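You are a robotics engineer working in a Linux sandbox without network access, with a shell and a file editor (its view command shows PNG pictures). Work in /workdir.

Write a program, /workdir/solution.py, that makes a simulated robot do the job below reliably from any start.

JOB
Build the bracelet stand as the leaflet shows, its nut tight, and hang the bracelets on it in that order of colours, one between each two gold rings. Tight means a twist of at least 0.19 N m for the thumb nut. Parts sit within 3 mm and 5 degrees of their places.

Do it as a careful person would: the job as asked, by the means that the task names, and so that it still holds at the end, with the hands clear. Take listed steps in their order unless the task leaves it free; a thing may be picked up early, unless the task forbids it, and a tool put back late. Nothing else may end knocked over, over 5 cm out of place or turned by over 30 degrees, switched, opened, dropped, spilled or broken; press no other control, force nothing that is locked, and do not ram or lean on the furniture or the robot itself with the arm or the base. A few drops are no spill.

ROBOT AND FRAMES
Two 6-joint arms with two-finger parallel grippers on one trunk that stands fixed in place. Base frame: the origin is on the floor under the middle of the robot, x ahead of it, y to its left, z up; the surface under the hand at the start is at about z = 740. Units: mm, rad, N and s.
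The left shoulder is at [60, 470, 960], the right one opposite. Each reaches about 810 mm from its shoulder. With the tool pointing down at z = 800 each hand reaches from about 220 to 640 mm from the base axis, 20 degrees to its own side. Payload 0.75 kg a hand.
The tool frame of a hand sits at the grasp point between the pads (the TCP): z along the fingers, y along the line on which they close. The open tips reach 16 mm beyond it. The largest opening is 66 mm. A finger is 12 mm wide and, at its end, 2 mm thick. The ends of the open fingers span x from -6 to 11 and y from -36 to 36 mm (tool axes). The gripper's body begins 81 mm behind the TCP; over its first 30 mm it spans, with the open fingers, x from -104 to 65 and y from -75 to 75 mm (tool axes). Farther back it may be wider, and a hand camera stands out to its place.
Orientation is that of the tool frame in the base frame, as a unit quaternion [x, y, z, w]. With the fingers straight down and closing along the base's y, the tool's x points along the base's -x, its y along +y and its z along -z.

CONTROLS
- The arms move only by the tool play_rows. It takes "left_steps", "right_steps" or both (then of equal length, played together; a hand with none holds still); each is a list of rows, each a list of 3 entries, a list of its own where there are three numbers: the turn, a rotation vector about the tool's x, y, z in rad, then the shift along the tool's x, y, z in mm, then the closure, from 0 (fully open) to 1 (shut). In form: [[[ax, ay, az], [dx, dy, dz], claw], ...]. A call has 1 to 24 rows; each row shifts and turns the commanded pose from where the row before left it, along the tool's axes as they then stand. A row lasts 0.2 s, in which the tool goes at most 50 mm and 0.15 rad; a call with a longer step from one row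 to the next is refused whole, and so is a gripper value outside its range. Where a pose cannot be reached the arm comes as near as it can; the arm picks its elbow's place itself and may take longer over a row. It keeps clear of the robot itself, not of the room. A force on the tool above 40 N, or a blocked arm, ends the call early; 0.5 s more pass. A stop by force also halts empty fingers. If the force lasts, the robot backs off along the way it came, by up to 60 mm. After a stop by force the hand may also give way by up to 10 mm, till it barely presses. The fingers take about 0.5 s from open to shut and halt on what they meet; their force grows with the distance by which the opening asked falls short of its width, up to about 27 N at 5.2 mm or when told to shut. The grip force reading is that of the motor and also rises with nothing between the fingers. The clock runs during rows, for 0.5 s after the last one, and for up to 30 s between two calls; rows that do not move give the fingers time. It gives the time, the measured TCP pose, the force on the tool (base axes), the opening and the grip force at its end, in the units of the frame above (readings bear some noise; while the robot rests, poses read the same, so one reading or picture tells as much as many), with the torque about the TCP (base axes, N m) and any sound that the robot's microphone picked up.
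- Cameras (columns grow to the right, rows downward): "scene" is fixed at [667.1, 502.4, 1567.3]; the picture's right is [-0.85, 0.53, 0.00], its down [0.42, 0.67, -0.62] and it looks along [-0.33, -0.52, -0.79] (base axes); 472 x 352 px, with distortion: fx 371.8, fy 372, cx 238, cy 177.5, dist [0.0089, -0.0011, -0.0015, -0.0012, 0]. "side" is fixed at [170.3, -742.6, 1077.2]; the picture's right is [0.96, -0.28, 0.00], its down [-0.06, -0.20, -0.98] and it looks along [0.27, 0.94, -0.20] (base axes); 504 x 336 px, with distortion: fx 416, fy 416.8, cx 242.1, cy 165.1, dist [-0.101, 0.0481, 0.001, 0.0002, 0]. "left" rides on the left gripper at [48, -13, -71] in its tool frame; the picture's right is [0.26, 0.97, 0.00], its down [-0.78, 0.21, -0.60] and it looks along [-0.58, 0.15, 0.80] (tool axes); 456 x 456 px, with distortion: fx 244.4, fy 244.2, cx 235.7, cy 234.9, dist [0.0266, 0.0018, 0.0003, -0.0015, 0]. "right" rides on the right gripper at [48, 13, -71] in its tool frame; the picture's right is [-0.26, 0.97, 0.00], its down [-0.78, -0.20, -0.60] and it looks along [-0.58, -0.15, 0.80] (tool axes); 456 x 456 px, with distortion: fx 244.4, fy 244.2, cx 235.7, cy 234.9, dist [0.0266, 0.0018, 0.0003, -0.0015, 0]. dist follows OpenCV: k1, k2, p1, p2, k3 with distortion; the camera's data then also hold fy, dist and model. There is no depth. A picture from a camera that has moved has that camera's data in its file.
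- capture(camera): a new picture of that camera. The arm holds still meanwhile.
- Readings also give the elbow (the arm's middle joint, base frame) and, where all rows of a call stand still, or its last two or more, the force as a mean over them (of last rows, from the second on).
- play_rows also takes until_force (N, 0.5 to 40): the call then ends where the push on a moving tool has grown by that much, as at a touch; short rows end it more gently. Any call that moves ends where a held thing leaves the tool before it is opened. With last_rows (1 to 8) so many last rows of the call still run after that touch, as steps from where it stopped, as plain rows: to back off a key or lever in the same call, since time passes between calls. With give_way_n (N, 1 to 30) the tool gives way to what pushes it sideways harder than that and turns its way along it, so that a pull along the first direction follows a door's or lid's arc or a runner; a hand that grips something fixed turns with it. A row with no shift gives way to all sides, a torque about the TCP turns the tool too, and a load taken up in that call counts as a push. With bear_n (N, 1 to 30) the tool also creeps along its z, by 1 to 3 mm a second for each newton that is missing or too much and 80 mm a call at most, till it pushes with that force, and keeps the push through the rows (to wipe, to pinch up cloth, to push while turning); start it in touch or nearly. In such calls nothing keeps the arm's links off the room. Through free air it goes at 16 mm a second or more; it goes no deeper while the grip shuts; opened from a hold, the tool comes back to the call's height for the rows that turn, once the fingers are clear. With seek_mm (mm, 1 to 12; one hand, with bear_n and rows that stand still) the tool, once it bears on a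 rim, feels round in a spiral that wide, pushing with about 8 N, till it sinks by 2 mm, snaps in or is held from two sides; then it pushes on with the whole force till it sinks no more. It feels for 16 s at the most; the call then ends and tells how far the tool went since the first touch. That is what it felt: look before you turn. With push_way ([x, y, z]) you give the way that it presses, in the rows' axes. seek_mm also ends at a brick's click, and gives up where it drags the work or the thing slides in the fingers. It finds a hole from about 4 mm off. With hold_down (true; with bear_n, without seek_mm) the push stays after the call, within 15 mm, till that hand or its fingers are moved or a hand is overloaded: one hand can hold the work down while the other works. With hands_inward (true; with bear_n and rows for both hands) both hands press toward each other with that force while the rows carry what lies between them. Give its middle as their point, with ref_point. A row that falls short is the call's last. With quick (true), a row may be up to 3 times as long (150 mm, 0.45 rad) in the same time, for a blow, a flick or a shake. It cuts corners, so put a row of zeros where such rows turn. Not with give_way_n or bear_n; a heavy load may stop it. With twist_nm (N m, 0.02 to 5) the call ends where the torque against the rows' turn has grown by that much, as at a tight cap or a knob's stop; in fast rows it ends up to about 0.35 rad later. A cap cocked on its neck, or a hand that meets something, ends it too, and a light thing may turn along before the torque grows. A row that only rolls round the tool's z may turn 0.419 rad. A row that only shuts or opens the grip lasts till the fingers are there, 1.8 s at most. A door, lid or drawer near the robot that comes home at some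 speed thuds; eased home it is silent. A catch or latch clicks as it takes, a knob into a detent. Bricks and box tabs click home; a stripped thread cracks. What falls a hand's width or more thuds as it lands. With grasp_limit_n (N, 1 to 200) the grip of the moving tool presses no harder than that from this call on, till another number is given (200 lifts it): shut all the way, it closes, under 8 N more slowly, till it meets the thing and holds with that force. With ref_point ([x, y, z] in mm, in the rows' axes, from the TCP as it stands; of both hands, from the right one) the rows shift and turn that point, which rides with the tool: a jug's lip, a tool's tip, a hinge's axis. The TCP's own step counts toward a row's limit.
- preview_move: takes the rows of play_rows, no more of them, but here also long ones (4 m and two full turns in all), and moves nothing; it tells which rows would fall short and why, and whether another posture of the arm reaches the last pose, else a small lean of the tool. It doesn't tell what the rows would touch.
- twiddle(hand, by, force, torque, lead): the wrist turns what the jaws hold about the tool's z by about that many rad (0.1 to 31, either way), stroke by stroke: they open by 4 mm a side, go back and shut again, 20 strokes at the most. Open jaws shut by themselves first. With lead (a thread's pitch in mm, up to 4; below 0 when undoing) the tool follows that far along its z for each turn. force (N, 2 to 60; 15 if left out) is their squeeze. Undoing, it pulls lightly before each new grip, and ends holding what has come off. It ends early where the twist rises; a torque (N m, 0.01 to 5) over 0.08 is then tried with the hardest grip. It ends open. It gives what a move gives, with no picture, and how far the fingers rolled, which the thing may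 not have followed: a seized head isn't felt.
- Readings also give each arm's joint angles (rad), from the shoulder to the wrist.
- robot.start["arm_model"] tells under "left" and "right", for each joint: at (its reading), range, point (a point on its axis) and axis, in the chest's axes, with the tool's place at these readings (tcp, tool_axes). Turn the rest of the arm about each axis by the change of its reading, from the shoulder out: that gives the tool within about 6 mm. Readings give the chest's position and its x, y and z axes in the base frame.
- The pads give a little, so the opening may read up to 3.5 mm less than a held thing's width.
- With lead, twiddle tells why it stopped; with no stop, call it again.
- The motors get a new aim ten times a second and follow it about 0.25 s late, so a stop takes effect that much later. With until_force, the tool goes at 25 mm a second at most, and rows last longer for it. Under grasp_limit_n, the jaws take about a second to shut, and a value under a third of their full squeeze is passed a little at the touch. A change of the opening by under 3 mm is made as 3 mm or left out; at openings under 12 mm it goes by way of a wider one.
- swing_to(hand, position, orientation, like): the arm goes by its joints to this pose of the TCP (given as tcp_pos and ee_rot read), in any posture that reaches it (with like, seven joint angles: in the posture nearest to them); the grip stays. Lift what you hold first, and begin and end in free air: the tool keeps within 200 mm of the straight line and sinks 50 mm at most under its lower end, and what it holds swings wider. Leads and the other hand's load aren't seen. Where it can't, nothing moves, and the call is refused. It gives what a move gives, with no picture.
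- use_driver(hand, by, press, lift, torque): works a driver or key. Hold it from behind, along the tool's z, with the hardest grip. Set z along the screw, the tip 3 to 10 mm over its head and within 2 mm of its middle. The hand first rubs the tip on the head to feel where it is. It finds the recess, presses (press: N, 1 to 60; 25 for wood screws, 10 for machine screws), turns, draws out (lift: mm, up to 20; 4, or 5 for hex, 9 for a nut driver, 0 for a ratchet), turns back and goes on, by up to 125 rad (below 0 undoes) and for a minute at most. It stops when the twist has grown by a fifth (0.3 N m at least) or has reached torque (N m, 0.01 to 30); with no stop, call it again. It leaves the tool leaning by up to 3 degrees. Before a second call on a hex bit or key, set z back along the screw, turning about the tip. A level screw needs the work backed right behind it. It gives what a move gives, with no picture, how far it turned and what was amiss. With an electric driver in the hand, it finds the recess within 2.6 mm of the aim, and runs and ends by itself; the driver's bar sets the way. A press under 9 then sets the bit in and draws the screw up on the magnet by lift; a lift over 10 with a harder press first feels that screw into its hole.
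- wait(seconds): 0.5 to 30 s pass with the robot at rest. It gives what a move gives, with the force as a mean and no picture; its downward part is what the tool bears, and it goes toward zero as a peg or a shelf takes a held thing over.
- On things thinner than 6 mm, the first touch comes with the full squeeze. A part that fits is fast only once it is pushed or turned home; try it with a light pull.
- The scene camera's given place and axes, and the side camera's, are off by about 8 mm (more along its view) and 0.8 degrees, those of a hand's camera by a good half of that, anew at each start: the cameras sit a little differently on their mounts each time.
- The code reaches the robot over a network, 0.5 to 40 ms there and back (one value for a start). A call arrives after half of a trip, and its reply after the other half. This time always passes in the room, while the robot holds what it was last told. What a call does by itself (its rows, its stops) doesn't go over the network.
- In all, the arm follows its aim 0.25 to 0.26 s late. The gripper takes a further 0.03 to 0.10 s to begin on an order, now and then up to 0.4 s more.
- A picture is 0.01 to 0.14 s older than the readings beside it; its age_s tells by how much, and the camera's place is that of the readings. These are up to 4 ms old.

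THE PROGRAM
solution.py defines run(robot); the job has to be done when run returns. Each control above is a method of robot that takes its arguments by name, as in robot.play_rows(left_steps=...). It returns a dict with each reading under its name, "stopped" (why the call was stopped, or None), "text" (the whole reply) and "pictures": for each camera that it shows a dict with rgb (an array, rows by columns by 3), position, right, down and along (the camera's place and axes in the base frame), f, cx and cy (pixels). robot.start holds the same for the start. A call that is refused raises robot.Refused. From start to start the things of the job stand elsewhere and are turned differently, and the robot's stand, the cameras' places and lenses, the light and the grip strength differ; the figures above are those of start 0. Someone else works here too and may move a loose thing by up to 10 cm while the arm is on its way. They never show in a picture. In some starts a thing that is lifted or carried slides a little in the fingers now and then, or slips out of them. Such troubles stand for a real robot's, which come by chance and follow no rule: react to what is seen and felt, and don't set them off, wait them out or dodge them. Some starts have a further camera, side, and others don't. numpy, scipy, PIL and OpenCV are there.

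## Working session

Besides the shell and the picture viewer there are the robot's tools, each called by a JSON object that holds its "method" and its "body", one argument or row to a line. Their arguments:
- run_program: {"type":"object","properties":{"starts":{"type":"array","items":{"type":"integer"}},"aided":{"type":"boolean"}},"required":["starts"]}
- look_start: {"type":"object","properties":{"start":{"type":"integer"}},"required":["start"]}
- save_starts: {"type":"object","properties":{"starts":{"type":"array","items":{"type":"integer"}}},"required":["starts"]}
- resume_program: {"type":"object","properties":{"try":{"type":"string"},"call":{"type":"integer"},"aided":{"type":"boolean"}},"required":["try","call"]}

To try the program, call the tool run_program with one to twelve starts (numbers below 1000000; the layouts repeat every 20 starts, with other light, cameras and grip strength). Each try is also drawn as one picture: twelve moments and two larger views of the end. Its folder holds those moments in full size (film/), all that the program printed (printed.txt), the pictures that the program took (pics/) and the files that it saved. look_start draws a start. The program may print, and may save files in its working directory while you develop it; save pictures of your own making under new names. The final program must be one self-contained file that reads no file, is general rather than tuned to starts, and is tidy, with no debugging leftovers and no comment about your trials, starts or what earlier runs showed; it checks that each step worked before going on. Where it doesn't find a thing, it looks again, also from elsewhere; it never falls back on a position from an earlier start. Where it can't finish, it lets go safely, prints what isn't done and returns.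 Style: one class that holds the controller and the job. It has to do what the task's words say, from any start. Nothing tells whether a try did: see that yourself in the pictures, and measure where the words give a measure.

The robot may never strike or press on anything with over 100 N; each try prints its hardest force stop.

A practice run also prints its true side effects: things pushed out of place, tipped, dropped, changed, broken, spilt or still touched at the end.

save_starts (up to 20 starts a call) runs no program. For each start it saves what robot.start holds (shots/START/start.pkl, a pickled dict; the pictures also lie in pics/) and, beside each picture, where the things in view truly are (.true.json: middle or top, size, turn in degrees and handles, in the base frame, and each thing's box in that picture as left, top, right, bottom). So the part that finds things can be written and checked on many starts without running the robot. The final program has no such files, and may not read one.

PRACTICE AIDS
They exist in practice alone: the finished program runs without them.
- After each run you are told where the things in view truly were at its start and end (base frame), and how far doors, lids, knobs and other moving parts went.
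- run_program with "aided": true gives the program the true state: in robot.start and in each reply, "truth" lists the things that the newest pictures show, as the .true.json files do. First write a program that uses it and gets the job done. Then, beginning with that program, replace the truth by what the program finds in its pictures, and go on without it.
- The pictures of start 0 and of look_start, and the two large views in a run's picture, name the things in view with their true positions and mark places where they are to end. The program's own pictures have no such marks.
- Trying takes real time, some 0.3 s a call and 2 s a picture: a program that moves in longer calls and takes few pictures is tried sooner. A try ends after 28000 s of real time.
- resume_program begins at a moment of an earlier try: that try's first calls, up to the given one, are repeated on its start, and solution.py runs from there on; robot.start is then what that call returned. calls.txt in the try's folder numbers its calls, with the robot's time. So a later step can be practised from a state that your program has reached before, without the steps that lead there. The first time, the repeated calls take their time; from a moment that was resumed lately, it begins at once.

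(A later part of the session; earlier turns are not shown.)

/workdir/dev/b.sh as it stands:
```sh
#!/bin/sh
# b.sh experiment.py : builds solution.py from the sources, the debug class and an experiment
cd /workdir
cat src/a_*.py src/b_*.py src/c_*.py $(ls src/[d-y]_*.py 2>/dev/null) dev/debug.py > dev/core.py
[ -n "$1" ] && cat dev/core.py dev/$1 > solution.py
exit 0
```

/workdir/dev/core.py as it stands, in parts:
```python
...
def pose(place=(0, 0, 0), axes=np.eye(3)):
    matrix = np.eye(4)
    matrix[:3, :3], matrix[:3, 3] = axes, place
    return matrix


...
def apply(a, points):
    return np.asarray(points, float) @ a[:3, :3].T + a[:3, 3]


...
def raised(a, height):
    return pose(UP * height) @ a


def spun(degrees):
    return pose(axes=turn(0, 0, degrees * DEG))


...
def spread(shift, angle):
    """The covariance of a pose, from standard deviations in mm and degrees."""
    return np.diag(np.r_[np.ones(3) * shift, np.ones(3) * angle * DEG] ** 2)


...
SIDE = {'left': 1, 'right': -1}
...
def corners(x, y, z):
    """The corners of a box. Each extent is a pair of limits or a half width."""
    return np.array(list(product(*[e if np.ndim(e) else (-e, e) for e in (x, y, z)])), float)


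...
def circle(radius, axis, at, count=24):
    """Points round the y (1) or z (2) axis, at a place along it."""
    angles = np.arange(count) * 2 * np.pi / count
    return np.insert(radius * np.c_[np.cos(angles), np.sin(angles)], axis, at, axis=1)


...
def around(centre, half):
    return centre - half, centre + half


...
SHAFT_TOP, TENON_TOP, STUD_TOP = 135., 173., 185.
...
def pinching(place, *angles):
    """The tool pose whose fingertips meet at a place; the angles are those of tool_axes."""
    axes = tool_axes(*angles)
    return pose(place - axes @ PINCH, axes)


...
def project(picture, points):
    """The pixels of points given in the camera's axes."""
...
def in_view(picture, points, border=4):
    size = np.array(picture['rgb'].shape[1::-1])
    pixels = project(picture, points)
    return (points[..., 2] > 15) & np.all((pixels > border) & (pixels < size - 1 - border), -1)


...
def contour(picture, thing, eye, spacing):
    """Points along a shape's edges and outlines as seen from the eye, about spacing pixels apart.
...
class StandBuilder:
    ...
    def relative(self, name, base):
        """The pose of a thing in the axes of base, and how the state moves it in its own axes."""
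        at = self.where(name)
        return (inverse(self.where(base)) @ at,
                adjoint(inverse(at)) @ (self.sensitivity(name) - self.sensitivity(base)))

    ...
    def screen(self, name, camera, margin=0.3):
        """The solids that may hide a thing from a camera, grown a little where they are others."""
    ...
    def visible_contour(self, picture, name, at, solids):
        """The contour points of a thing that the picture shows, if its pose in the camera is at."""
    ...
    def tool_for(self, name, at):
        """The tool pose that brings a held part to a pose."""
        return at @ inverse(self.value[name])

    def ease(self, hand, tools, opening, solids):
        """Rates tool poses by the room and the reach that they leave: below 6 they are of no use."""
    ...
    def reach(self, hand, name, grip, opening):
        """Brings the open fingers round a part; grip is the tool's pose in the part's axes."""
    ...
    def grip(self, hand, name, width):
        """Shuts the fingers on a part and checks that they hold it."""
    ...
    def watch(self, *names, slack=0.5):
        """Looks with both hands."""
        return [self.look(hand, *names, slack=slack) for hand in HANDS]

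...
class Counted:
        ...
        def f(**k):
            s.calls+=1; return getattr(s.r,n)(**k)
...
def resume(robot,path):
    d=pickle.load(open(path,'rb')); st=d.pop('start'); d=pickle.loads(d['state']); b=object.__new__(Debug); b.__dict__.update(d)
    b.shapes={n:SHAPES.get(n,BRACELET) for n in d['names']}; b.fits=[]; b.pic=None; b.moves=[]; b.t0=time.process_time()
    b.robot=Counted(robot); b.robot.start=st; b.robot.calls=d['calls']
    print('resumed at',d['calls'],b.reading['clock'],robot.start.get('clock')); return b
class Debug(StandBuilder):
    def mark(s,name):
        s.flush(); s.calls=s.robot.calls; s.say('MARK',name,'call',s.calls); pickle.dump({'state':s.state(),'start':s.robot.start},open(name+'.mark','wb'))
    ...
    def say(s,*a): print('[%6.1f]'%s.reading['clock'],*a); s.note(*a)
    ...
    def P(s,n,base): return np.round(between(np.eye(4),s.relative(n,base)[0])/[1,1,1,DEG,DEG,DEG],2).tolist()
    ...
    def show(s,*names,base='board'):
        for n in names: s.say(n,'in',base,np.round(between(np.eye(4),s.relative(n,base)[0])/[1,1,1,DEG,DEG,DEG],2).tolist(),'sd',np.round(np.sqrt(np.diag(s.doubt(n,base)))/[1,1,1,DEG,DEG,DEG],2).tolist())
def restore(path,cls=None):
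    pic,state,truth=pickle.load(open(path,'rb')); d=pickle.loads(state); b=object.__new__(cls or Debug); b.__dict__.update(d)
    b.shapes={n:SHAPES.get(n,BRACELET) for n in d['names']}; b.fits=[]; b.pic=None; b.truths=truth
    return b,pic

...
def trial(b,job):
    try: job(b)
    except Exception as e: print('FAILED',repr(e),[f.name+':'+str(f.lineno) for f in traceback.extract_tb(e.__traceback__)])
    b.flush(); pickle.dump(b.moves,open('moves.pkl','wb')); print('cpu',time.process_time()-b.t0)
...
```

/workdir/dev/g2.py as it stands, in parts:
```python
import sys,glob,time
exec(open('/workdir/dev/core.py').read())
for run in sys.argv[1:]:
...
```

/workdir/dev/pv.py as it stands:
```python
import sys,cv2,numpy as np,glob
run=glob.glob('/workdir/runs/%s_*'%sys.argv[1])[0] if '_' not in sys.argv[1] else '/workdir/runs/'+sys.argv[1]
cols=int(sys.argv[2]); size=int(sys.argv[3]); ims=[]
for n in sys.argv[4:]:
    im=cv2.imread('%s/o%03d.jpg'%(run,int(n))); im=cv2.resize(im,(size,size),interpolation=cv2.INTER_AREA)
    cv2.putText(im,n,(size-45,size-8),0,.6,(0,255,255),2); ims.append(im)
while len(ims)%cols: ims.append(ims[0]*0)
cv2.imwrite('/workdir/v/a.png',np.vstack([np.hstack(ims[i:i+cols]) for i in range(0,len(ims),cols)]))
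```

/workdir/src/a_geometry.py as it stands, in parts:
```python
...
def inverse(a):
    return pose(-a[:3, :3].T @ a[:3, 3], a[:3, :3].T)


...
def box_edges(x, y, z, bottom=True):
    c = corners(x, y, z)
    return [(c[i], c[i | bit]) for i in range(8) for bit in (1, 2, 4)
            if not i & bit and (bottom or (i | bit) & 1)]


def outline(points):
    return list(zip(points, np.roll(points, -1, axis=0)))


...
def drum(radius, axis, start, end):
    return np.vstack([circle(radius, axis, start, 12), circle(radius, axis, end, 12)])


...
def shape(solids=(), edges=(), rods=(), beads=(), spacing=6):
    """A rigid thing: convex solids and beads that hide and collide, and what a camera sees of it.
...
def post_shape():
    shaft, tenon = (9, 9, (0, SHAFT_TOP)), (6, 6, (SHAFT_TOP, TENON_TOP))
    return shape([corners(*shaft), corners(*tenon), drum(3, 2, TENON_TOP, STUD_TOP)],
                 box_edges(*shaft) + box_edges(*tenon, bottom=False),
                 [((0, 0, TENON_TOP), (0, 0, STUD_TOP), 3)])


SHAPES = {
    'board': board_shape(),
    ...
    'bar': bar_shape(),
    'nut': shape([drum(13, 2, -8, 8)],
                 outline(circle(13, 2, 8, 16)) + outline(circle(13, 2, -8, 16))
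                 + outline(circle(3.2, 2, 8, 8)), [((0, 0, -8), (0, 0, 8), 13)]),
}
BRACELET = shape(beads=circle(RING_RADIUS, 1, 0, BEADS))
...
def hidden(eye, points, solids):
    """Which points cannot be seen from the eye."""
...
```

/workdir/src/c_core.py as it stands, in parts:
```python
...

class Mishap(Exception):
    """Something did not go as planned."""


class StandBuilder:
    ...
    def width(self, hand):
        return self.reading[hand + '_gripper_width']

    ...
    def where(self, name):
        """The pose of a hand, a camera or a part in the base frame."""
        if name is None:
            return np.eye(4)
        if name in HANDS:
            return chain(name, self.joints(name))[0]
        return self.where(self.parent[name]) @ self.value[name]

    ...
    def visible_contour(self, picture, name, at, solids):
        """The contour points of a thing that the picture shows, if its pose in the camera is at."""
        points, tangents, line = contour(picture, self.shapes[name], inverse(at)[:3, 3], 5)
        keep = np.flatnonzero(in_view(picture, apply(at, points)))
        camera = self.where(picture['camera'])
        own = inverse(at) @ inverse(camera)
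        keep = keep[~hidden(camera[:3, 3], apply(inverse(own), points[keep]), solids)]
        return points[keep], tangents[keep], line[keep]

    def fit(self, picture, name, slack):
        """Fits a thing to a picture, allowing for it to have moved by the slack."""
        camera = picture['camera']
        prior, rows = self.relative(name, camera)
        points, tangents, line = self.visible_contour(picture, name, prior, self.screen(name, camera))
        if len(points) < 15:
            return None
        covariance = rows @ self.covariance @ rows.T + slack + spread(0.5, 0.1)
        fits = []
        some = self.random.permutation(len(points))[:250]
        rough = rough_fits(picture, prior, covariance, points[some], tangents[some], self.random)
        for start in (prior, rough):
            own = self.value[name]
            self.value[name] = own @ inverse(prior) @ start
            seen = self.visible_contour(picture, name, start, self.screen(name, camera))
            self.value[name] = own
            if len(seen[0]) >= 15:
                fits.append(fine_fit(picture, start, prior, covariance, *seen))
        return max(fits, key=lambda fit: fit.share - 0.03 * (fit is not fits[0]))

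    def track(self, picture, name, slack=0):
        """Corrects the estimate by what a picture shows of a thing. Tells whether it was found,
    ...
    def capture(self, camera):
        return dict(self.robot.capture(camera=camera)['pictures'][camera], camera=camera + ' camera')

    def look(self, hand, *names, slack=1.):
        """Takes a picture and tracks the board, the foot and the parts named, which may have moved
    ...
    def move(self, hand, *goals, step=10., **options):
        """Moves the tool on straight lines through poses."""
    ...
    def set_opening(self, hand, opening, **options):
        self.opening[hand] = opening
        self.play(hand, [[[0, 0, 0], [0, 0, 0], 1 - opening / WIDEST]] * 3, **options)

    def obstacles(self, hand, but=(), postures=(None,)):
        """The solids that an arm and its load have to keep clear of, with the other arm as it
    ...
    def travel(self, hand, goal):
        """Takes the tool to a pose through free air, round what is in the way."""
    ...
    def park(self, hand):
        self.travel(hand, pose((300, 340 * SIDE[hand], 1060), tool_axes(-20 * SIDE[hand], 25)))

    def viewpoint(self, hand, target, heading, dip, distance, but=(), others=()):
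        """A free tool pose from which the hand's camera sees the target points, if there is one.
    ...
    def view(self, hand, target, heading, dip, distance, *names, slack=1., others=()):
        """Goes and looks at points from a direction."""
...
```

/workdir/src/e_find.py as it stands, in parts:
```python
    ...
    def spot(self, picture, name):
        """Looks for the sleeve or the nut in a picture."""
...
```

```bash
cd /workdir; cat >> src/e_find.py <<'E'

    def scan(self, hand, x, y, distance=220):
        """Takes a hand's camera over a place on the board. Tells whether it got there."""
        target = apply(self.where('board'), corners(around(x, 40), around(y, 50), (85, 85))[::2])
        tool = self.viewpoint(hand, target, -20 * SIDE[hand], 72, distance)
        if tool is not None:
            self.travel(hand, tool)
        return tool is not None

    def search(self, name):
        """Looks for a loose part, first round its last place, then all over the board."""
        places = sorted(SURVEY, key=lambda xy: norm(self.value[name][:2, 3] - xy)) if name in self.value else SURVEY
        self.shapes.pop(name, None)
        for x, y in places:
            hand = 'left' if y >= 0 else 'right'
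            if self.scan(hand, x, y):
                picture = self.capture(hand)
                self.track(picture, 'board')
                if self.spot(picture, name):
                    return
        raise Mishap(f'the {name} is nowhere to be seen')
E
python3 - <<'E'
p='/workdir/src/c_core.py'; s=open(p).read()
s=s.replace("class Mishap","SURVEY = ((90, 230), (-90, 230), (110, 0), (-120, -1), (90, -230), (-90, -230))\n\n\nclass Mishap",1)
open(p,'w').write(s)
E
cat > dev/x_nut.py <<'E'
def run(robot): trial(resume(robot,'/workdir/runs/018_start3/bar.mark'),nut)
def nut(b):
    h='left'; o='right'
    b.set_opening(h,66)
    b.park(h)
    b.search('nut'); b.show('nut')
    S=b.where('nut'); solids=b.obstacles(h,but=('nut',),postures=())
    G=[spun(a)@pinching((0,0,1),0,45) for a in range(0,360,15)]
    E=[b.ease(h,[S@g,S@g@pose((0,0,-55))],44,solids) for g in G]; b.say(np.round(E))
    k=int(np.argmax(E)); g=G[k]
    try: b.reach(h,'nut',g,44)
    except Mishap as e:
        b.say(e); b.set_opening(h,66); b.search('nut'); b.show('nut')
        S=b.where('nut'); solids=b.obstacles(h,but=('nut',),postures=())
        E=[b.ease(h,[S@g,S@g@pose((0,0,-55))],44,solids) for g in G]; b.say(np.round(E))
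        k=int(np.argmax(E)); g=G[k]; b.reach(h,'nut',g,44)
    b.grip(h,'nut',26); b.say('width',b.width(h))
    b.move(h,raised(b.where(h),45),step=5); b.look(h,'nut'); b.show('nut',base=h)
    b.k=k
    hover=lambda z,yaw:b.tool_for('nut',b.where('post')@pose((0,0,z))@spun(yaw-15*k))
    b.say([(a,round(float(b.ease(h,[hover(STUD_TOP+z,a) for z in (0,20)],44,solids)),0)) for a in range(40,-140,-15)])
    b.travel(h,hover(STUD_TOP+35,0))
    b.view(o,apply(b.where('post'),corners(13,13,(177,210))),60,10,140,'post','nut',others=[hover(STUD_TOP+8,0)])
    b.watch('post','bar','nut'); b.show('nut',base='post')
    for z in (20,12,12):
        b.move(h,hover(STUD_TOP+z,0),step=4); b.watch('post','bar','nut'); b.say(z,b.P('nut','post'))
    b.mark('nuthover')
E
dev/b.sh x_nut.py
```

```text
(no output)
```

{"method": "resume_program", "body": {
  "try": "018_start3",
  "call": 157,
  "aided": true
}}

```text
start 3: the program ran to its end; ended at 283 s after 21 calls; force stops 0; side effects: none; picture: runs/021_start3/film.png
truly, at the start (base frame, mm): square post middle [538.0, -175.0, 846.0], turned -90.0 degrees; square sleeve middle [521.0, 312.0, 760.0], turned 178.0 degrees; velvet bar middle [330.0, 35.0, 780.0], turned -90.0 degrees; bead bracelet middle [427.0, 230.0, 792.0], turned -172.0 degrees; bead bracelet middle [427.0, -210.0, 792.0], turned -172.0 degrees; bead bracelet middle [427.0, -110.0, 792.0], turned -172.0 degrees; bead bracelet middle [427.0, 280.0, 792.0], turned -172.0 degrees; bead bracelet middle [427.0, 180.0, 792.0], turned -172.0 degrees; bead bracelet middle [427.0, -160.0, 792.0], turned -172.0 degrees; thumb nut middle [535.0, 260.0, 760.0], turned 90.0 degrees; bracelet board middle [435.0, 35.0, 761.0], turned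 -90.0 degrees; marble foot middle [495.0, 35.0, 765.0], turned -90.0 degrees; bracelet stand leaflet middle [712.0, -48.0, 873.0], turned -84.0 degrees
truly, at the end (base frame, mm): square post middle [495.0, 35.0, 850.0], turned -89.0 degrees; square sleeve middle [496.0, 36.0, 786.0], turned -89.0 degrees; velvet bar middle [495.0, 35.0, 913.0], turned -89.0 degrees; bead bracelet middle [427.0, 229.0, 792.0], turned 90.0 degrees; bead bracelet middle [427.0, -211.0, 792.0], turned 90.0 degrees; bead bracelet middle [427.0, -111.0, 792.0], turned 90.0 degrees; bead bracelet middle [427.0, 279.0, 792.0], turned 90.0 degrees; bead bracelet middle [427.0, 179.0, 792.0], turned 90.0 degrees; bead bracelet middle [427.0, -161.0, 792.0], turned 90.0 degrees; thumb nut middle [494.0, 303.0, 760.0], turned 89.0 degrees; bracelet board middle [435.0, 35.0, 761.0], turned -90.0 degrees; marble foot middle [495.0, 35.0, 765.0], turned -90.0 degrees; bracelet stand leaflet middle [712.0, -48.0, 873.0], turned -84.0 degrees
resumed at 157 232.6 232.6
[ 248.0] nut in board [99.22, 226.51, 7.98, -0.46, -2.96, 2.44] sd [0.54, 0.48, 1.44, 2.49, 2.75, 6.6]
[ 248.0] [-11. -10. -10. -12. -18. -16. -inf -inf -inf -inf -inf -inf -inf -inf -inf -inf   1.   8.   8.   5.  -6.  -7. -11. -11.]
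[ 254.0] the nut is not where it was
FAILED Mishap('the nut is nowhere to be seen') ['trial:1230', 'nut:1252', 'search:1150']
cpu 3.1562015569999997
```

```bash
cd /workdir; cat runs/021_start3/log.txt | cut -c1-170; ls runs/021_start3 | grep '^o' | tr '\n' ' '; python3 dev/pv.py 021 3 520 $(ls runs/021_start3 | grep '^o' | sed 's/o0*//;s/.jpg//' | head -6)
```

```text
[ 241.3]   move l 29 [ 300.  340. 1057.] e [ 6.  1.  6. -7. -6.  5.] [ 0.2  0.3 -2.3] F [2.9, -2.6, 0.7]
[ 248.0]   move l 25 [518. 285. 986.] e [-1. -5.  5. -7. -1.  0.] [-1.7 -1.4  0.9] F [-7.2, 2.6, -1.8]
[ 248.0] nut in board [99.22, 226.51, 7.98, -0.46, -2.96, 2.44] sd [0.54, 0.48, 1.44, 2.49, 2.75, 6.6]
[ 248.0] [-11. -10. -10. -12. -18. -16. -inf -inf -inf -inf -inf -inf -inf -inf -inf -inf   1.   8.   8.   5.  -6.  -7. -11. -11.]
[ 248.0]   pic 86 left  board:0.94/49/0
[ 254.0]   move l 15 [542. 307. 809.] e [ -5.  11. -14.   1.   6.  -5.] [ 0.8 -2.6 -1.6] F [-1.0, -0.7, 1.7]
[ 254.0]   pic 87 left  board:0.71/111/0 foot:0.88/28/29 nut:0.00/0/0
[ 254.0] the nut is not where it was
[ 259.7]   move l 15 [521. 287. 987.] e [ 6. -4. -1. -6. -1.  9.] [0.8 1.6 2.3] F [4.2, -0.8, -1.9]
[ 259.7]   pic 88 left  board:0.95/39/0
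[ 264.3]   move l 17 [340. 288. 984.] e [-1. -4.  7. 12. -6. -9.] [ 0.5  1.9 -0.7] F [4.6, -1.8, 0.3]
[ 264.3]   pic 89 left  board:0.70/136/0
[ 274.0]   move r 38 [298.  22. 980.] e [ -1.  10. -17. -12.  10.   3.] [ 3.1 -0.4 -0.1] F [-5.1, -11.6, -2.4]
[ 274.0]   pic 90 right board:0.62/147/0
[ 278.2]   move r 15 [ 504. -207.  981.] e [ 2. -4. -2.  3. -2.  8.] [-0.2  1.6  2.6] F [9.8, 5.5, 1.7]
[ 278.2]   pic 91 right board:0.70/89/0
[ 283.0]   move r 18 [ 327. -208.  979.] e [-4. -2.  3.  1. -7. -5.] [ 1.4 -0.4 -0.1] F [4.8, 4.5, 0.1]
[ 283.0]   pic 92 right board:0.64/154/0
o086.jpg o087.jpg o088.jpg o089.jpg o090.jpg o091.jpg o092.jpg 
```

View /workdir/v/a.png

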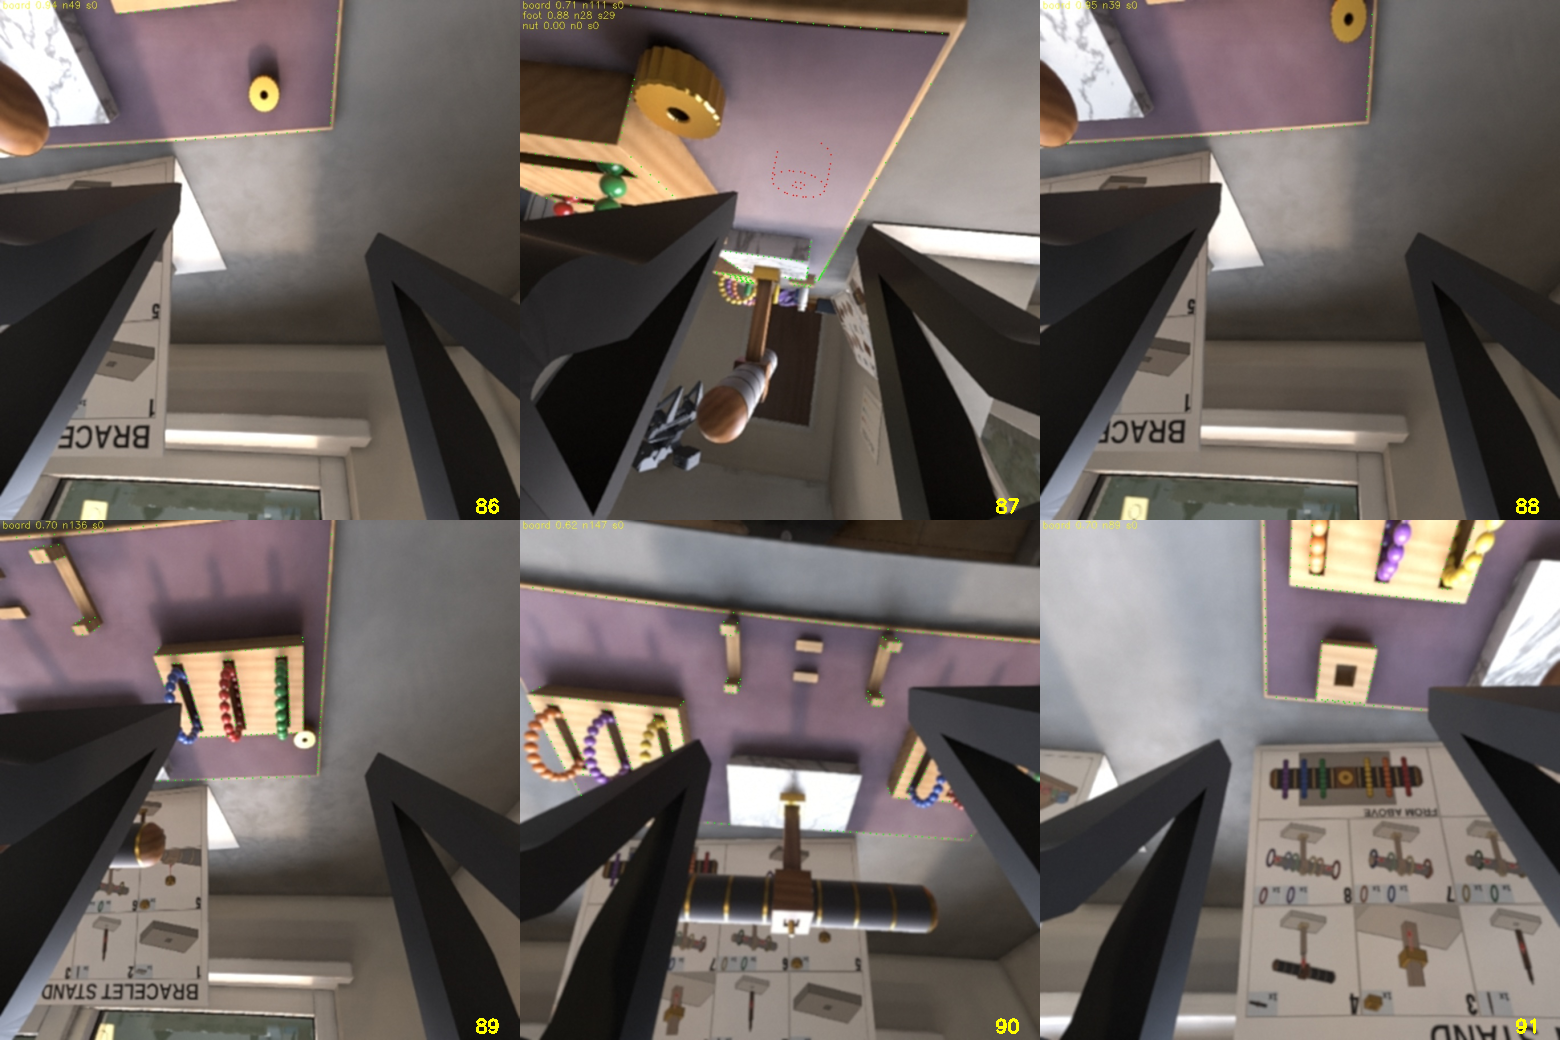

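```bash
cd /workdir; cat > dev/x_nut.py <<'E'
def run(robot): trial(resume(robot,'/workdir/runs/018_start3/bar.mark'),nut)
def nut(b):
    h='left'; o='right'
    b.set_opening(h,66)
    b.park(h)
    G=[spun(a)@pinching((0,0,1),0,45) for a in range(0,360,15)]
    def best():
        S=b.where('nut'); solids=b.obstacles(h,but=('nut',),postures=())
        E=[b.ease(h,[S@g,S@g@pose((0,0,-55))],40,solids) for g in G]; b.say(np.round(E)); return int(np.argmax(E))
    k=best()
    try: b.reach(h,'nut',G[k],40)
    except Mishap as e:
        b.say(e, b.spot(b.capture(h),'nut'),b.dbg); b.show('nut'); k=best(); b.reach(h,'nut',G[k],40)
    b.grip(h,'nut',26); b.say('width',b.width(h))
    b.move(h,raised(b.where(h),45),step=5); b.look(h,'nut'); b.show('nut',base=h)
    b.k=k
    hover=lambda z,yaw:b.tool_for('nut',b.where('post')@pose((0,0,z))@spun(yaw-15*k))
    solids=b.obstacles(h,but=('nut',),postures=())
    b.say([(a,round(float(b.ease(h,[hover(STUD_TOP+z,a) for z in (0,20)],44,solids)),0)) for a in range(40,-140,-15)])
    b.travel(h,hover(STUD_TOP+35,0))
    b.view(o,apply(b.where('post'),corners(13,13,(177,210))),60,10,140,'post','nut',others=[hover(STUD_TOP+8,0)])
    b.watch('post','bar','nut'); b.show('nut',base='post')
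    for z in (20,12,12):
        b.move(h,hover(STUD_TOP+z,0),step=4); b.watch('post','bar','nut'); b.say(z,b.P('nut','post'))
    b.mark('nuthover')
E
dev/b.sh x_nut.py
```

```text
(no output)
```

{"method": "resume_program", "body": {
  "try": "018_start3",
  "call": 157,
  "aided": true
}}

```text
start 3: the program ran to its end; ended at 287 s after 31 calls; force stops 0; side effects: tbar nut is still touched; picture: runs/022_start3/film.png
truly, at the start (base frame, mm): square post middle [538.0, -175.0, 846.0], turned -90.0 degrees; square sleeve middle [521.0, 312.0, 760.0], turned 178.0 degrees; velvet bar middle [330.0, 35.0, 780.0], turned -90.0 degrees; bead bracelet middle [427.0, 230.0, 792.0], turned -172.0 degrees; bead bracelet middle [427.0, -210.0, 792.0], turned -172.0 degrees; bead bracelet middle [427.0, -110.0, 792.0], turned -172.0 degrees; bead bracelet middle [427.0, 280.0, 792.0], turned -172.0 degrees; bead bracelet middle [427.0, 180.0, 792.0], turned -172.0 degrees; bead bracelet middle [427.0, -160.0, 792.0], turned -172.0 degrees; thumb nut middle [535.0, 260.0, 760.0], turned 90.0 degrees; bracelet board middle [435.0, 35.0, 761.0], turned -90.0 degrees; marble foot middle [495.0, 35.0, 765.0], turned -90.0 degrees; bracelet stand leaflet middle [712.0, -48.0, 873.0], turned -84.0 degrees
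truly, at the end (base frame, mm): square post middle [495.0, 35.0, 850.0], turned -89.0 degrees; square sleeve middle [496.0, 36.0, 786.0], turned -89.0 degrees; velvet bar middle [495.0, 35.0, 913.0], turned -89.0 degrees; bead bracelet middle [427.0, 229.0, 792.0], turned 90.0 degrees; bead bracelet middle [427.0, -211.0, 792.0], turned 90.0 degrees; bead bracelet middle [427.0, -111.0, 792.0], turned 90.0 degrees; bead bracelet middle [427.0, 279.0, 792.0], turned 90.0 degrees; bead bracelet middle [427.0, 179.0, 792.0], turned 90.0 degrees; bead bracelet middle [427.0, -161.0, 792.0], turned 90.0 degrees; thumb nut middle [499.0, 36.0, 956.0], turned 166.0 degrees; marble foot middle [495.0, 35.0, 765.0], turned -90.0 degrees; bracelet board middle [435.0, 35.0, 761.0], turned -90.0 degrees; bracelet stand leaflet middle [712.0, -48.0, 873.0], turned -84.0 degrees
resumed at 157 232.6 232.6
[ 241.3] [-inf -inf -inf -inf -inf -inf -inf -inf -inf -inf  -9.  10.  10.  10.   0.  -8.  -6.  -8.  -6.  -7.  -6. -13. -17. -17.]
[ 258.1] width 26.0
[ 261.7] nut in left [6.46, -0.6, 14.21, -161.44, -21.14, 66.31] sd [0.78, 0.4, 0.3, 0.38, 0.28, 4.23]
[ 261.7] [(40, -inf), (25, 9.0), (10, 12.0), (-5, 13.0), (-20, 13.0), (-35, 13.0), (-50, 13.0), (-65, 13.0), (-80, 13.0), (-95, 13.0), (-110, 11.0), (-125, -inf)]
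[ 280.2] nut in post [3.26, 1.28, 225.93, 0.32, 1.23, 165.24] sd [0.9, 0.5, 0.54, 0.39, 0.36, 4.06]
[ 283.1] 20 [0.98, -0.61, 203.81, -0.04, 0.42, 164.7]
[ 285.1] 12 [0.67, -0.03, 197.76, 0.74, 1.04, 164.37]
[ 286.9] 12 [1.72, 0.68, 198.18, -0.21, -0.32, 164.85]
[ 286.9] MARK nuthover call 188
cpu 4.898872635
```

```bash
cd /workdir; cat runs/022_start3/log.txt | cut -c1-150 | grep -v move; python3 dev/pv.py 022 3 520 86 87 92 96 97 98
```

```text
[ 241.3] [-inf -inf -inf -inf -inf -inf -inf -inf -inf -inf  -9.  10.  10.  10.   0.  -8.  -6.  -8.  -6.  -7.  -6. -13. -17. -17.]
[ 250.5]   pic 86 left  board:0.71/86/0 nut:0.65/24/-7
[ 253.2]   pic 87 left  board:0.77/64/0 nut:0.57/24/27
[ 256.6]   pic 88 left  board:0.81/25/0 nut:0.75/40/-3
[ 258.1]   pic 89 left  board:0.82/20/0 nut:0.62/28/-2
[ 258.1] width 26.0
[ 261.7]   pic 90 left  board:0.58/50/0 foot:0.86/13/-3 nut:0.44/26/-12
[ 261.7] nut in left [6.46, -0.6, 14.21, -161.44, -21.14, 66.31] sd [0.78, 0.4, 0.3, 0.38, 0.28, 4.23]
[ 261.7] [(40, -inf), (25, 9.0), (10, 12.0), (-5, 13.0), (-20, 13.0), (-35, 13.0), (-50, 13.0), (-65, 13.0), (-80, 13.0), (-95, 13.0), (-110, 11.0), (
[ 280.2]   pic 91 right nut:0.41/9/0
[ 280.2]   pic 92 left  bar:0.59/80/-0 nut:0.49/29/77
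[ 280.2]   pic 93 right bar:0.52/94/-0 nut:0.36/7/0
[ 280.2] nut in post [3.26, 1.28, 225.93, 0.32, 1.23, 165.24] sd [0.9, 0.5, 0.54, 0.39, 0.36, 4.06]
[ 283.1]   pic 94 left  bar:0.66/139/4 nut:0.54/31/-9
[ 283.1]   pic 95 right bar:0.51/92/-10 nut:0.38/8/0
[ 283.1] 20 [0.98, -0.61, 203.81, -0.04, 0.42, 164.7]
[ 285.1]   pic 96 left  bar:0.65/141/2 nut:0.60/34/-8
[ 285.1]   pic 97 right bar:0.51/92/-11 nut:0.44/10/19
[ 285.1] 12 [0.67, -0.03, 197.76, 0.74, 1.04, 164.37]
[ 286.9]   pic 98 left  bar:0.69/146/0 nut:0.58/34/9
[ 286.9]   pic 99 right bar:0.50/94/-11 nut:0.40/6/0
[ 286.9] 12 [1.72, 0.68, 198.18, -0.21, -0.32, 164.85]
[ 286.9] MARK nuthover call 188
```

View /workdir/v/a.png

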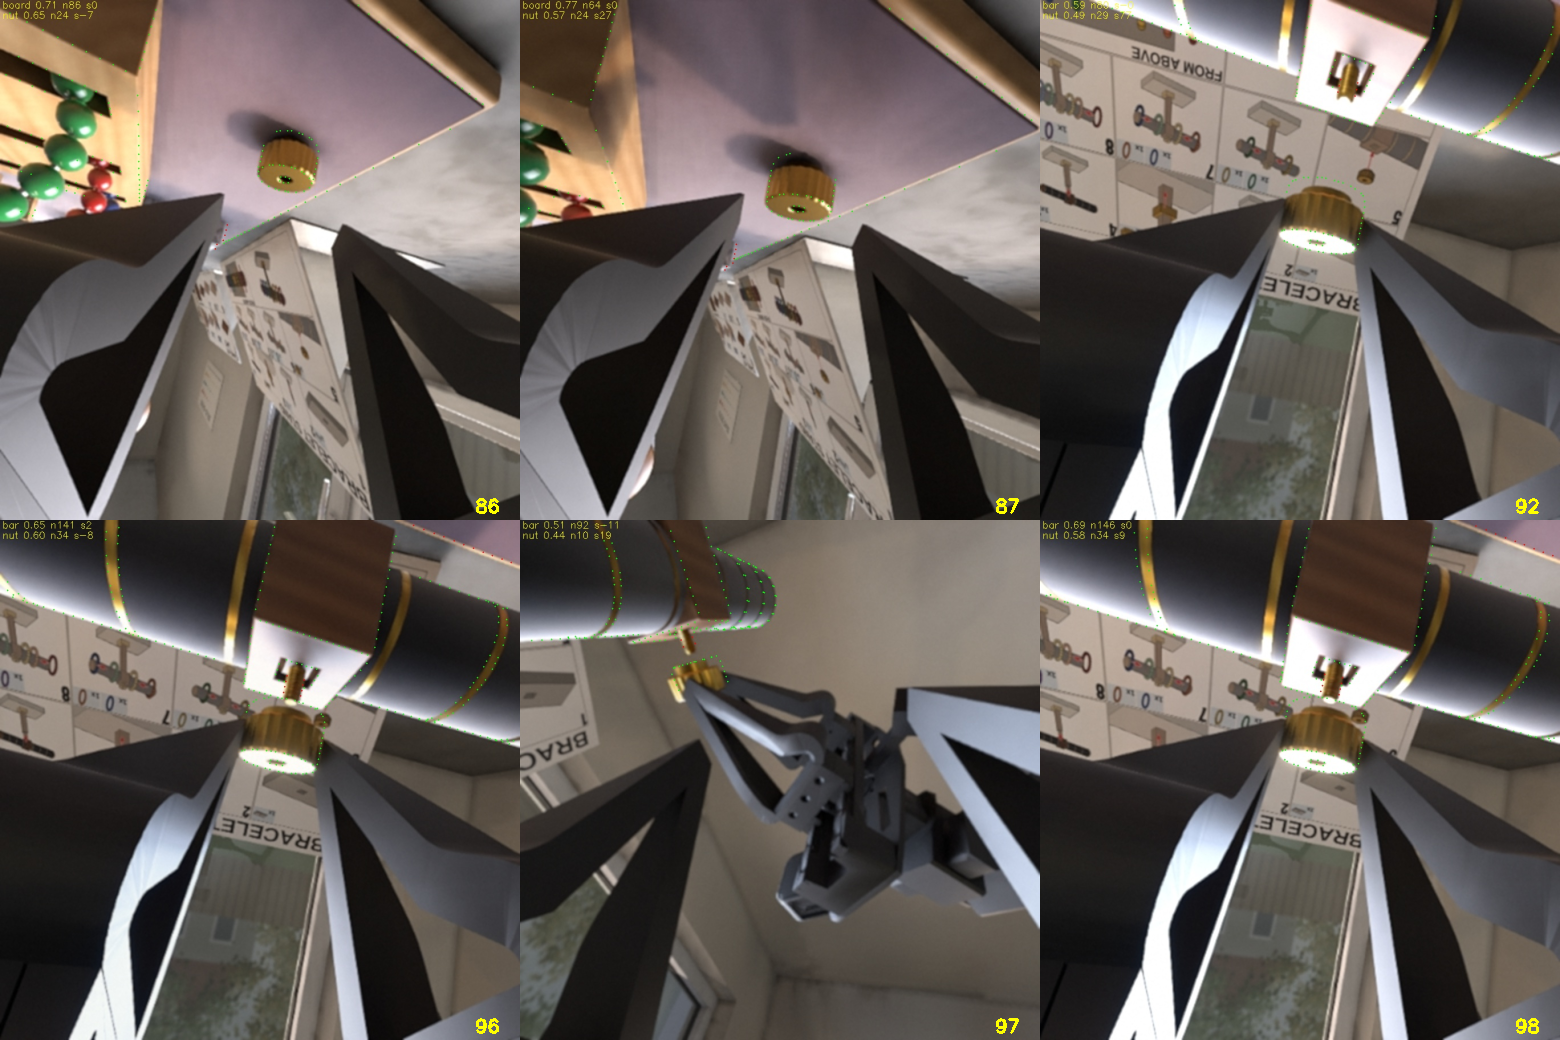

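```bash
cd /workdir; cat > dev/zoom.py <<'E'
import sys,glob
exec(open('/workdir/dev/core.py').read())
def zoom(run,n,name,half=50,scale=6,names=None,retrack=False,at=(0,0,0)):
    b,pic=restore(glob.glob('/workdir/runs/%s*/p%03d.pkl'%(run,n))[0]); cam=pic['camera']
    out=[]
    b.track(pic,'board')
    for m in names or [name]:
        b.fits=[]; b.track(pic,m,spread(2,2*80/b.shapes[m].size)); out+=['%s %.2f/%d'%(m,f.share,f.count) for _,f in b.fits if f]
    c=project(pic,apply(b.relative(name,cam)[0],at)).round().astype(int)
    im=cv2.copyMakeBorder(pic['rgb'],200,200,200,200,0)[200+c[1]-half:200+c[1]+half,200+c[0]-half:200+c[0]+half]
    im=cv2.resize(im,None,fx=scale,fy=scale,interpolation=cv2.INTER_CUBIC)
    for m in names or [name]:
        A=b.relative(m,cam)[0]; P=b.visible_contour(pic,m,A,b.screen(m,cam))[0]
        for u in (project(pic,apply(A,P))-c+half+.5)*scale-.5: cv2.circle(im,(int(round(u[0])),int(round(u[1]))),1,(0,255,0),-1)
    cv2.putText(im,'%d '%n+' '.join(out),(4,16),0,.5,(255,0,255),1); return im
def sheet(ims,cols):
    while len(ims)%cols: ims.append(ims[0]*0)
    cv2.imwrite('/workdir/v/a.png',np.vstack([np.hstack(ims[i:i+cols]) for i in range(0,len(ims),cols)])[...,::-1])
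E
python3 - <<'E'
exec(open('/workdir/dev/zoom.py').read())
sheet([zoom('022',n,'nut',50,5) for n in (88,89,92,96,91,97)],3)
E
```

```text
(no output)
```

View /workdir/v/a.png

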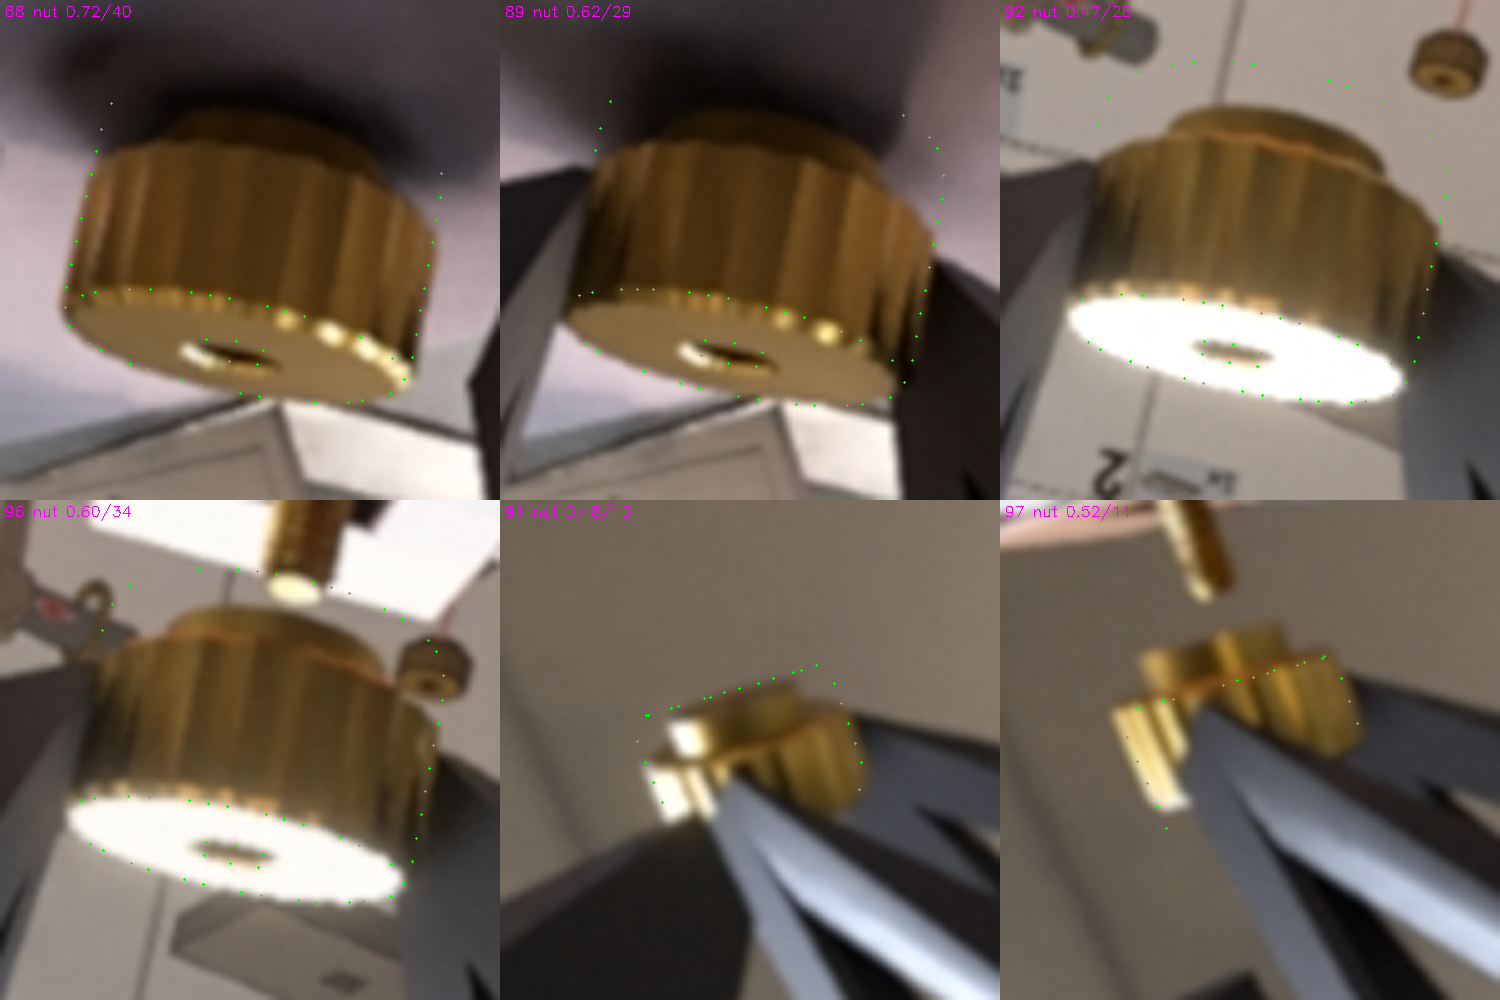

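```bash
cd /workdir; python3 - <<'E'
p='/workdir/src/a_geometry.py'; s=open(p).read()
s=s.replace("""    'nut': shape([drum(13, 2, -8, 8)],
                 outline(circle(13, 2, 8, 16)) + outline(circle(13, 2, -8, 16))
                 + outline(circle(3.2, 2, 8, 8)), [((0, 0, -8), (0, 0, 8), 13)]),
""","""    'nut': nut_shape(),
""")
s=s.replace("""SHAPES = {""","""def nut_shape():
    rims = ((13.2, 8, 16), (13.2, -3, 16), (8.5, -8, 12), (3, 8, 8), (3, -8, 8))
    return shape([drum(13.2, 2, -3, 8), drum(8.5, 2, -8, -3)],
                 [edge for radius, z, count in rims for edge in outline(circle(radius, 2, z, count))],
                 [((0, 0, -3), (0, 0, 8), 13.3), ((0, 0, -8), (0, 0, -3), 8.5)])


SHAPES = {""")
s=s.replace("box_edges(*shaft) + box_edges(*tenon, bottom=False),","box_edges(*shaft) + box_edges(*tenon, bottom=False) + outline(circle(2.8, 2, STUD_TOP, 6)),")
open(p,'w').write(s)
p='/workdir/src/c_core.py'; s=open(p).read()
old=s[s.index("        points, tangents, line = contour(picture, self.shapes[name]"):s.index("    def fit(self")]
new='''        eye = self.where(picture['camera'])[:3, 3]
        own = self.where(picture['camera']) @ at
        for spacing in (5, 2.5):
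            points, tangents, line = contour(picture, self.shapes[name], inverse(at)[:3, 3], spacing)
            keep = np.flatnonzero(in_view(picture, apply(at, points)))
            keep = keep[~hidden(eye, apply(own, points[keep]), solids)]
            if len(keep) > 50:
                break
        return points[keep], tangents[keep], line[keep]

'''
s=s.replace(old,new)
open(p,'w').write(s)
E
dev/b.sh; python3 - <<'E'
exec(open('/workdir/dev/zoom.py').read())
sheet([zoom('022',n,'nut',50,5,names=['nut'] if n<92 else ['bar','post','nut']) for n in (88,89,92,96,91,97)],3)
E
```

```text
(no output)
```

View /workdir/v/a.png

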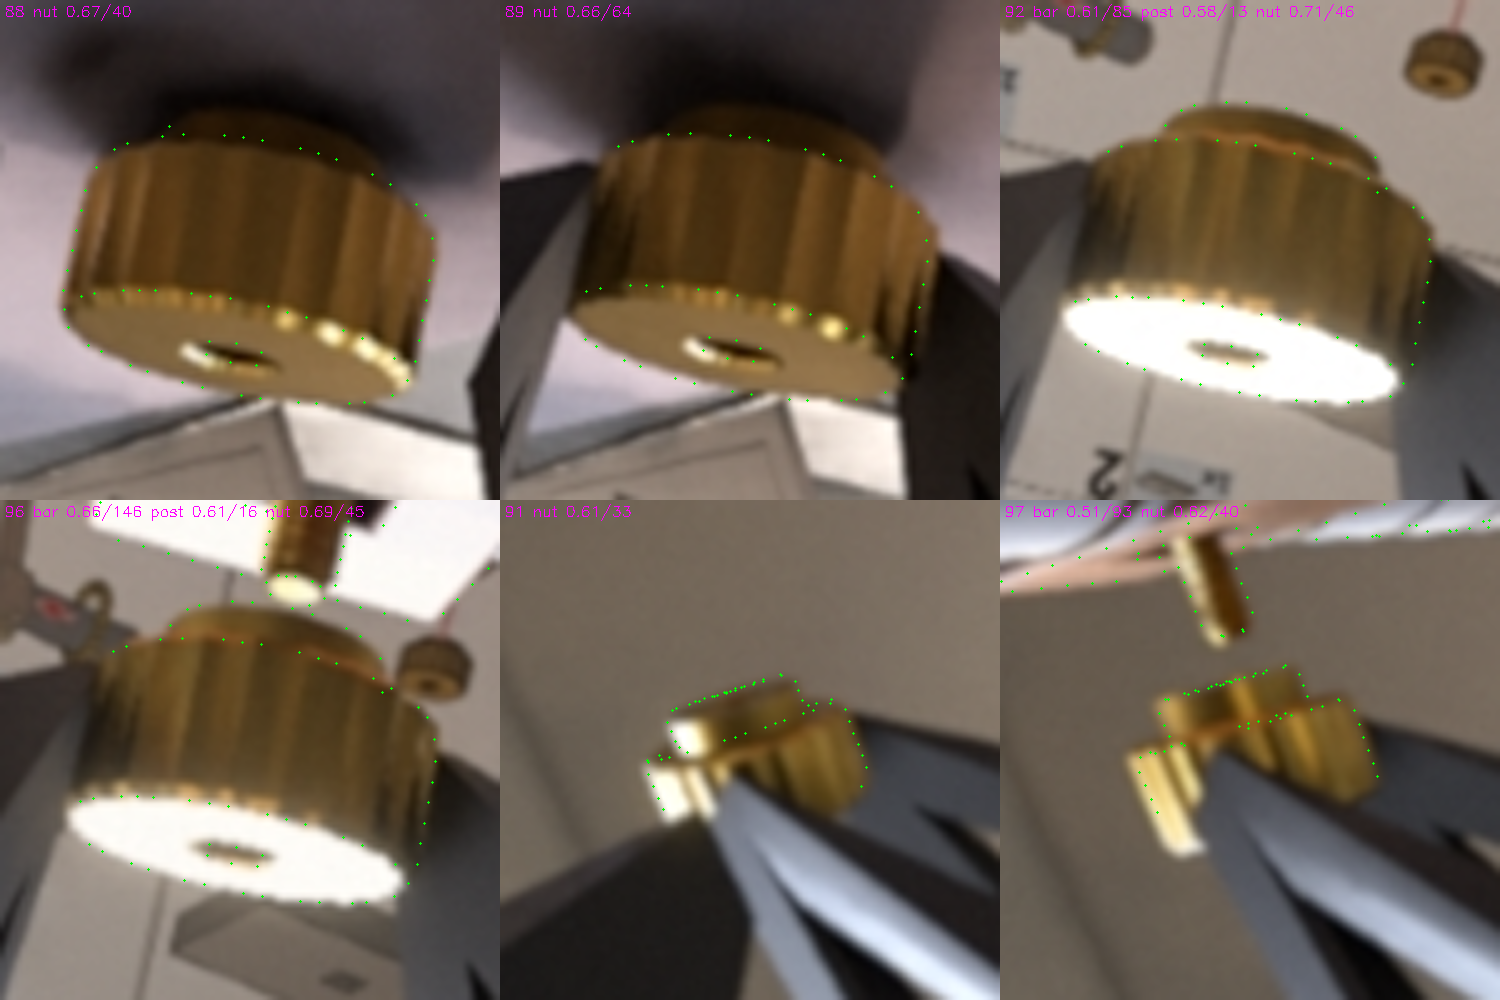

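```bash
cd /workdir; cat > dev/x_nut.py <<'E'
def run(robot): trial(resume(robot,'/workdir/runs/018_start3/bar.mark'),nut)
def nut(b):
    h='left'; o='right'
    b.set_opening(h,66)
    b.park(h)
    G=[spun(a)@pinching((0,0,2.5),0,45) for a in range(0,360,15)]
    def best():
        S=b.where('nut'); solids=b.obstacles(h,but=('nut',),postures=())
        E=[b.ease(h,[S@g,S@g@pose((0,0,-55))],40,solids) for g in G]; return int(np.argmax(E))
    k=best()
    try: b.reach(h,'nut',G[k],40)
    except Mishap as e:
        b.say(e, b.spot(b.capture(h),'nut'),b.dbg); b.show('nut'); k=best(); b.reach(h,'nut',G[k],40)
    b.grip(h,'nut',26); b.say('width',b.width(h))
    b.move(h,raised(b.where(h),45),step=5); b.look(h,'nut'); b.show('nut',base=h)
    b.k=k
    hover=lambda z,yaw:b.tool_for('nut',b.where('post')@pose((0,0,z))@spun(yaw-15*k))
    b.travel(h,hover(STUD_TOP+35,15))
    b.view(o,apply(b.where('post'),corners(13,13,(177,210))),70,5,120,'bar','post','nut',others=[hover(STUD_TOP+8,a) for a in (15,-40,-100)])
    def T():
        t=b.truth; return 'true',t['thumb nut']['centre'],t['thumb nut']['yaw'],t['thumb nut']['tilt'],t['square post']['centre'],t['square post']['tilt'],'F',b.reading['left_force'],b.reading['left_moment']
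    b.watch('bar','post','nut'); b.show('nut',base='post')
    for z in (20,12,12):
        b.move(h,hover(STUD_TOP+z,15),step=4); b.watch('bar','post','nut'); b.say(z,b.P('nut','post'),*T())
    b.mark('nuthover')
    for z in (7,4):
        b.move(h,hover(STUD_TOP+z,15),step=2,free=False); b.watch('bar','post','nut'); b.say(z,b.P('nut','post'),*T())
    for a in (-15,-45,-75,-100):
        b.move(h,hover(STUD_TOP+4,a),step=10,free=False); b.watch('bar','post','nut'); b.say(a,b.P('nut','post'),*T())
    b.mark('stroke1')
    b.move(h,hover(STUD_TOP+10,a),step=2,free=False); b.watch('bar','post','nut'); b.say('pull',b.P('nut','post'),*T())
E
dev/b.sh x_nut.py
```

```text
(no output)
```

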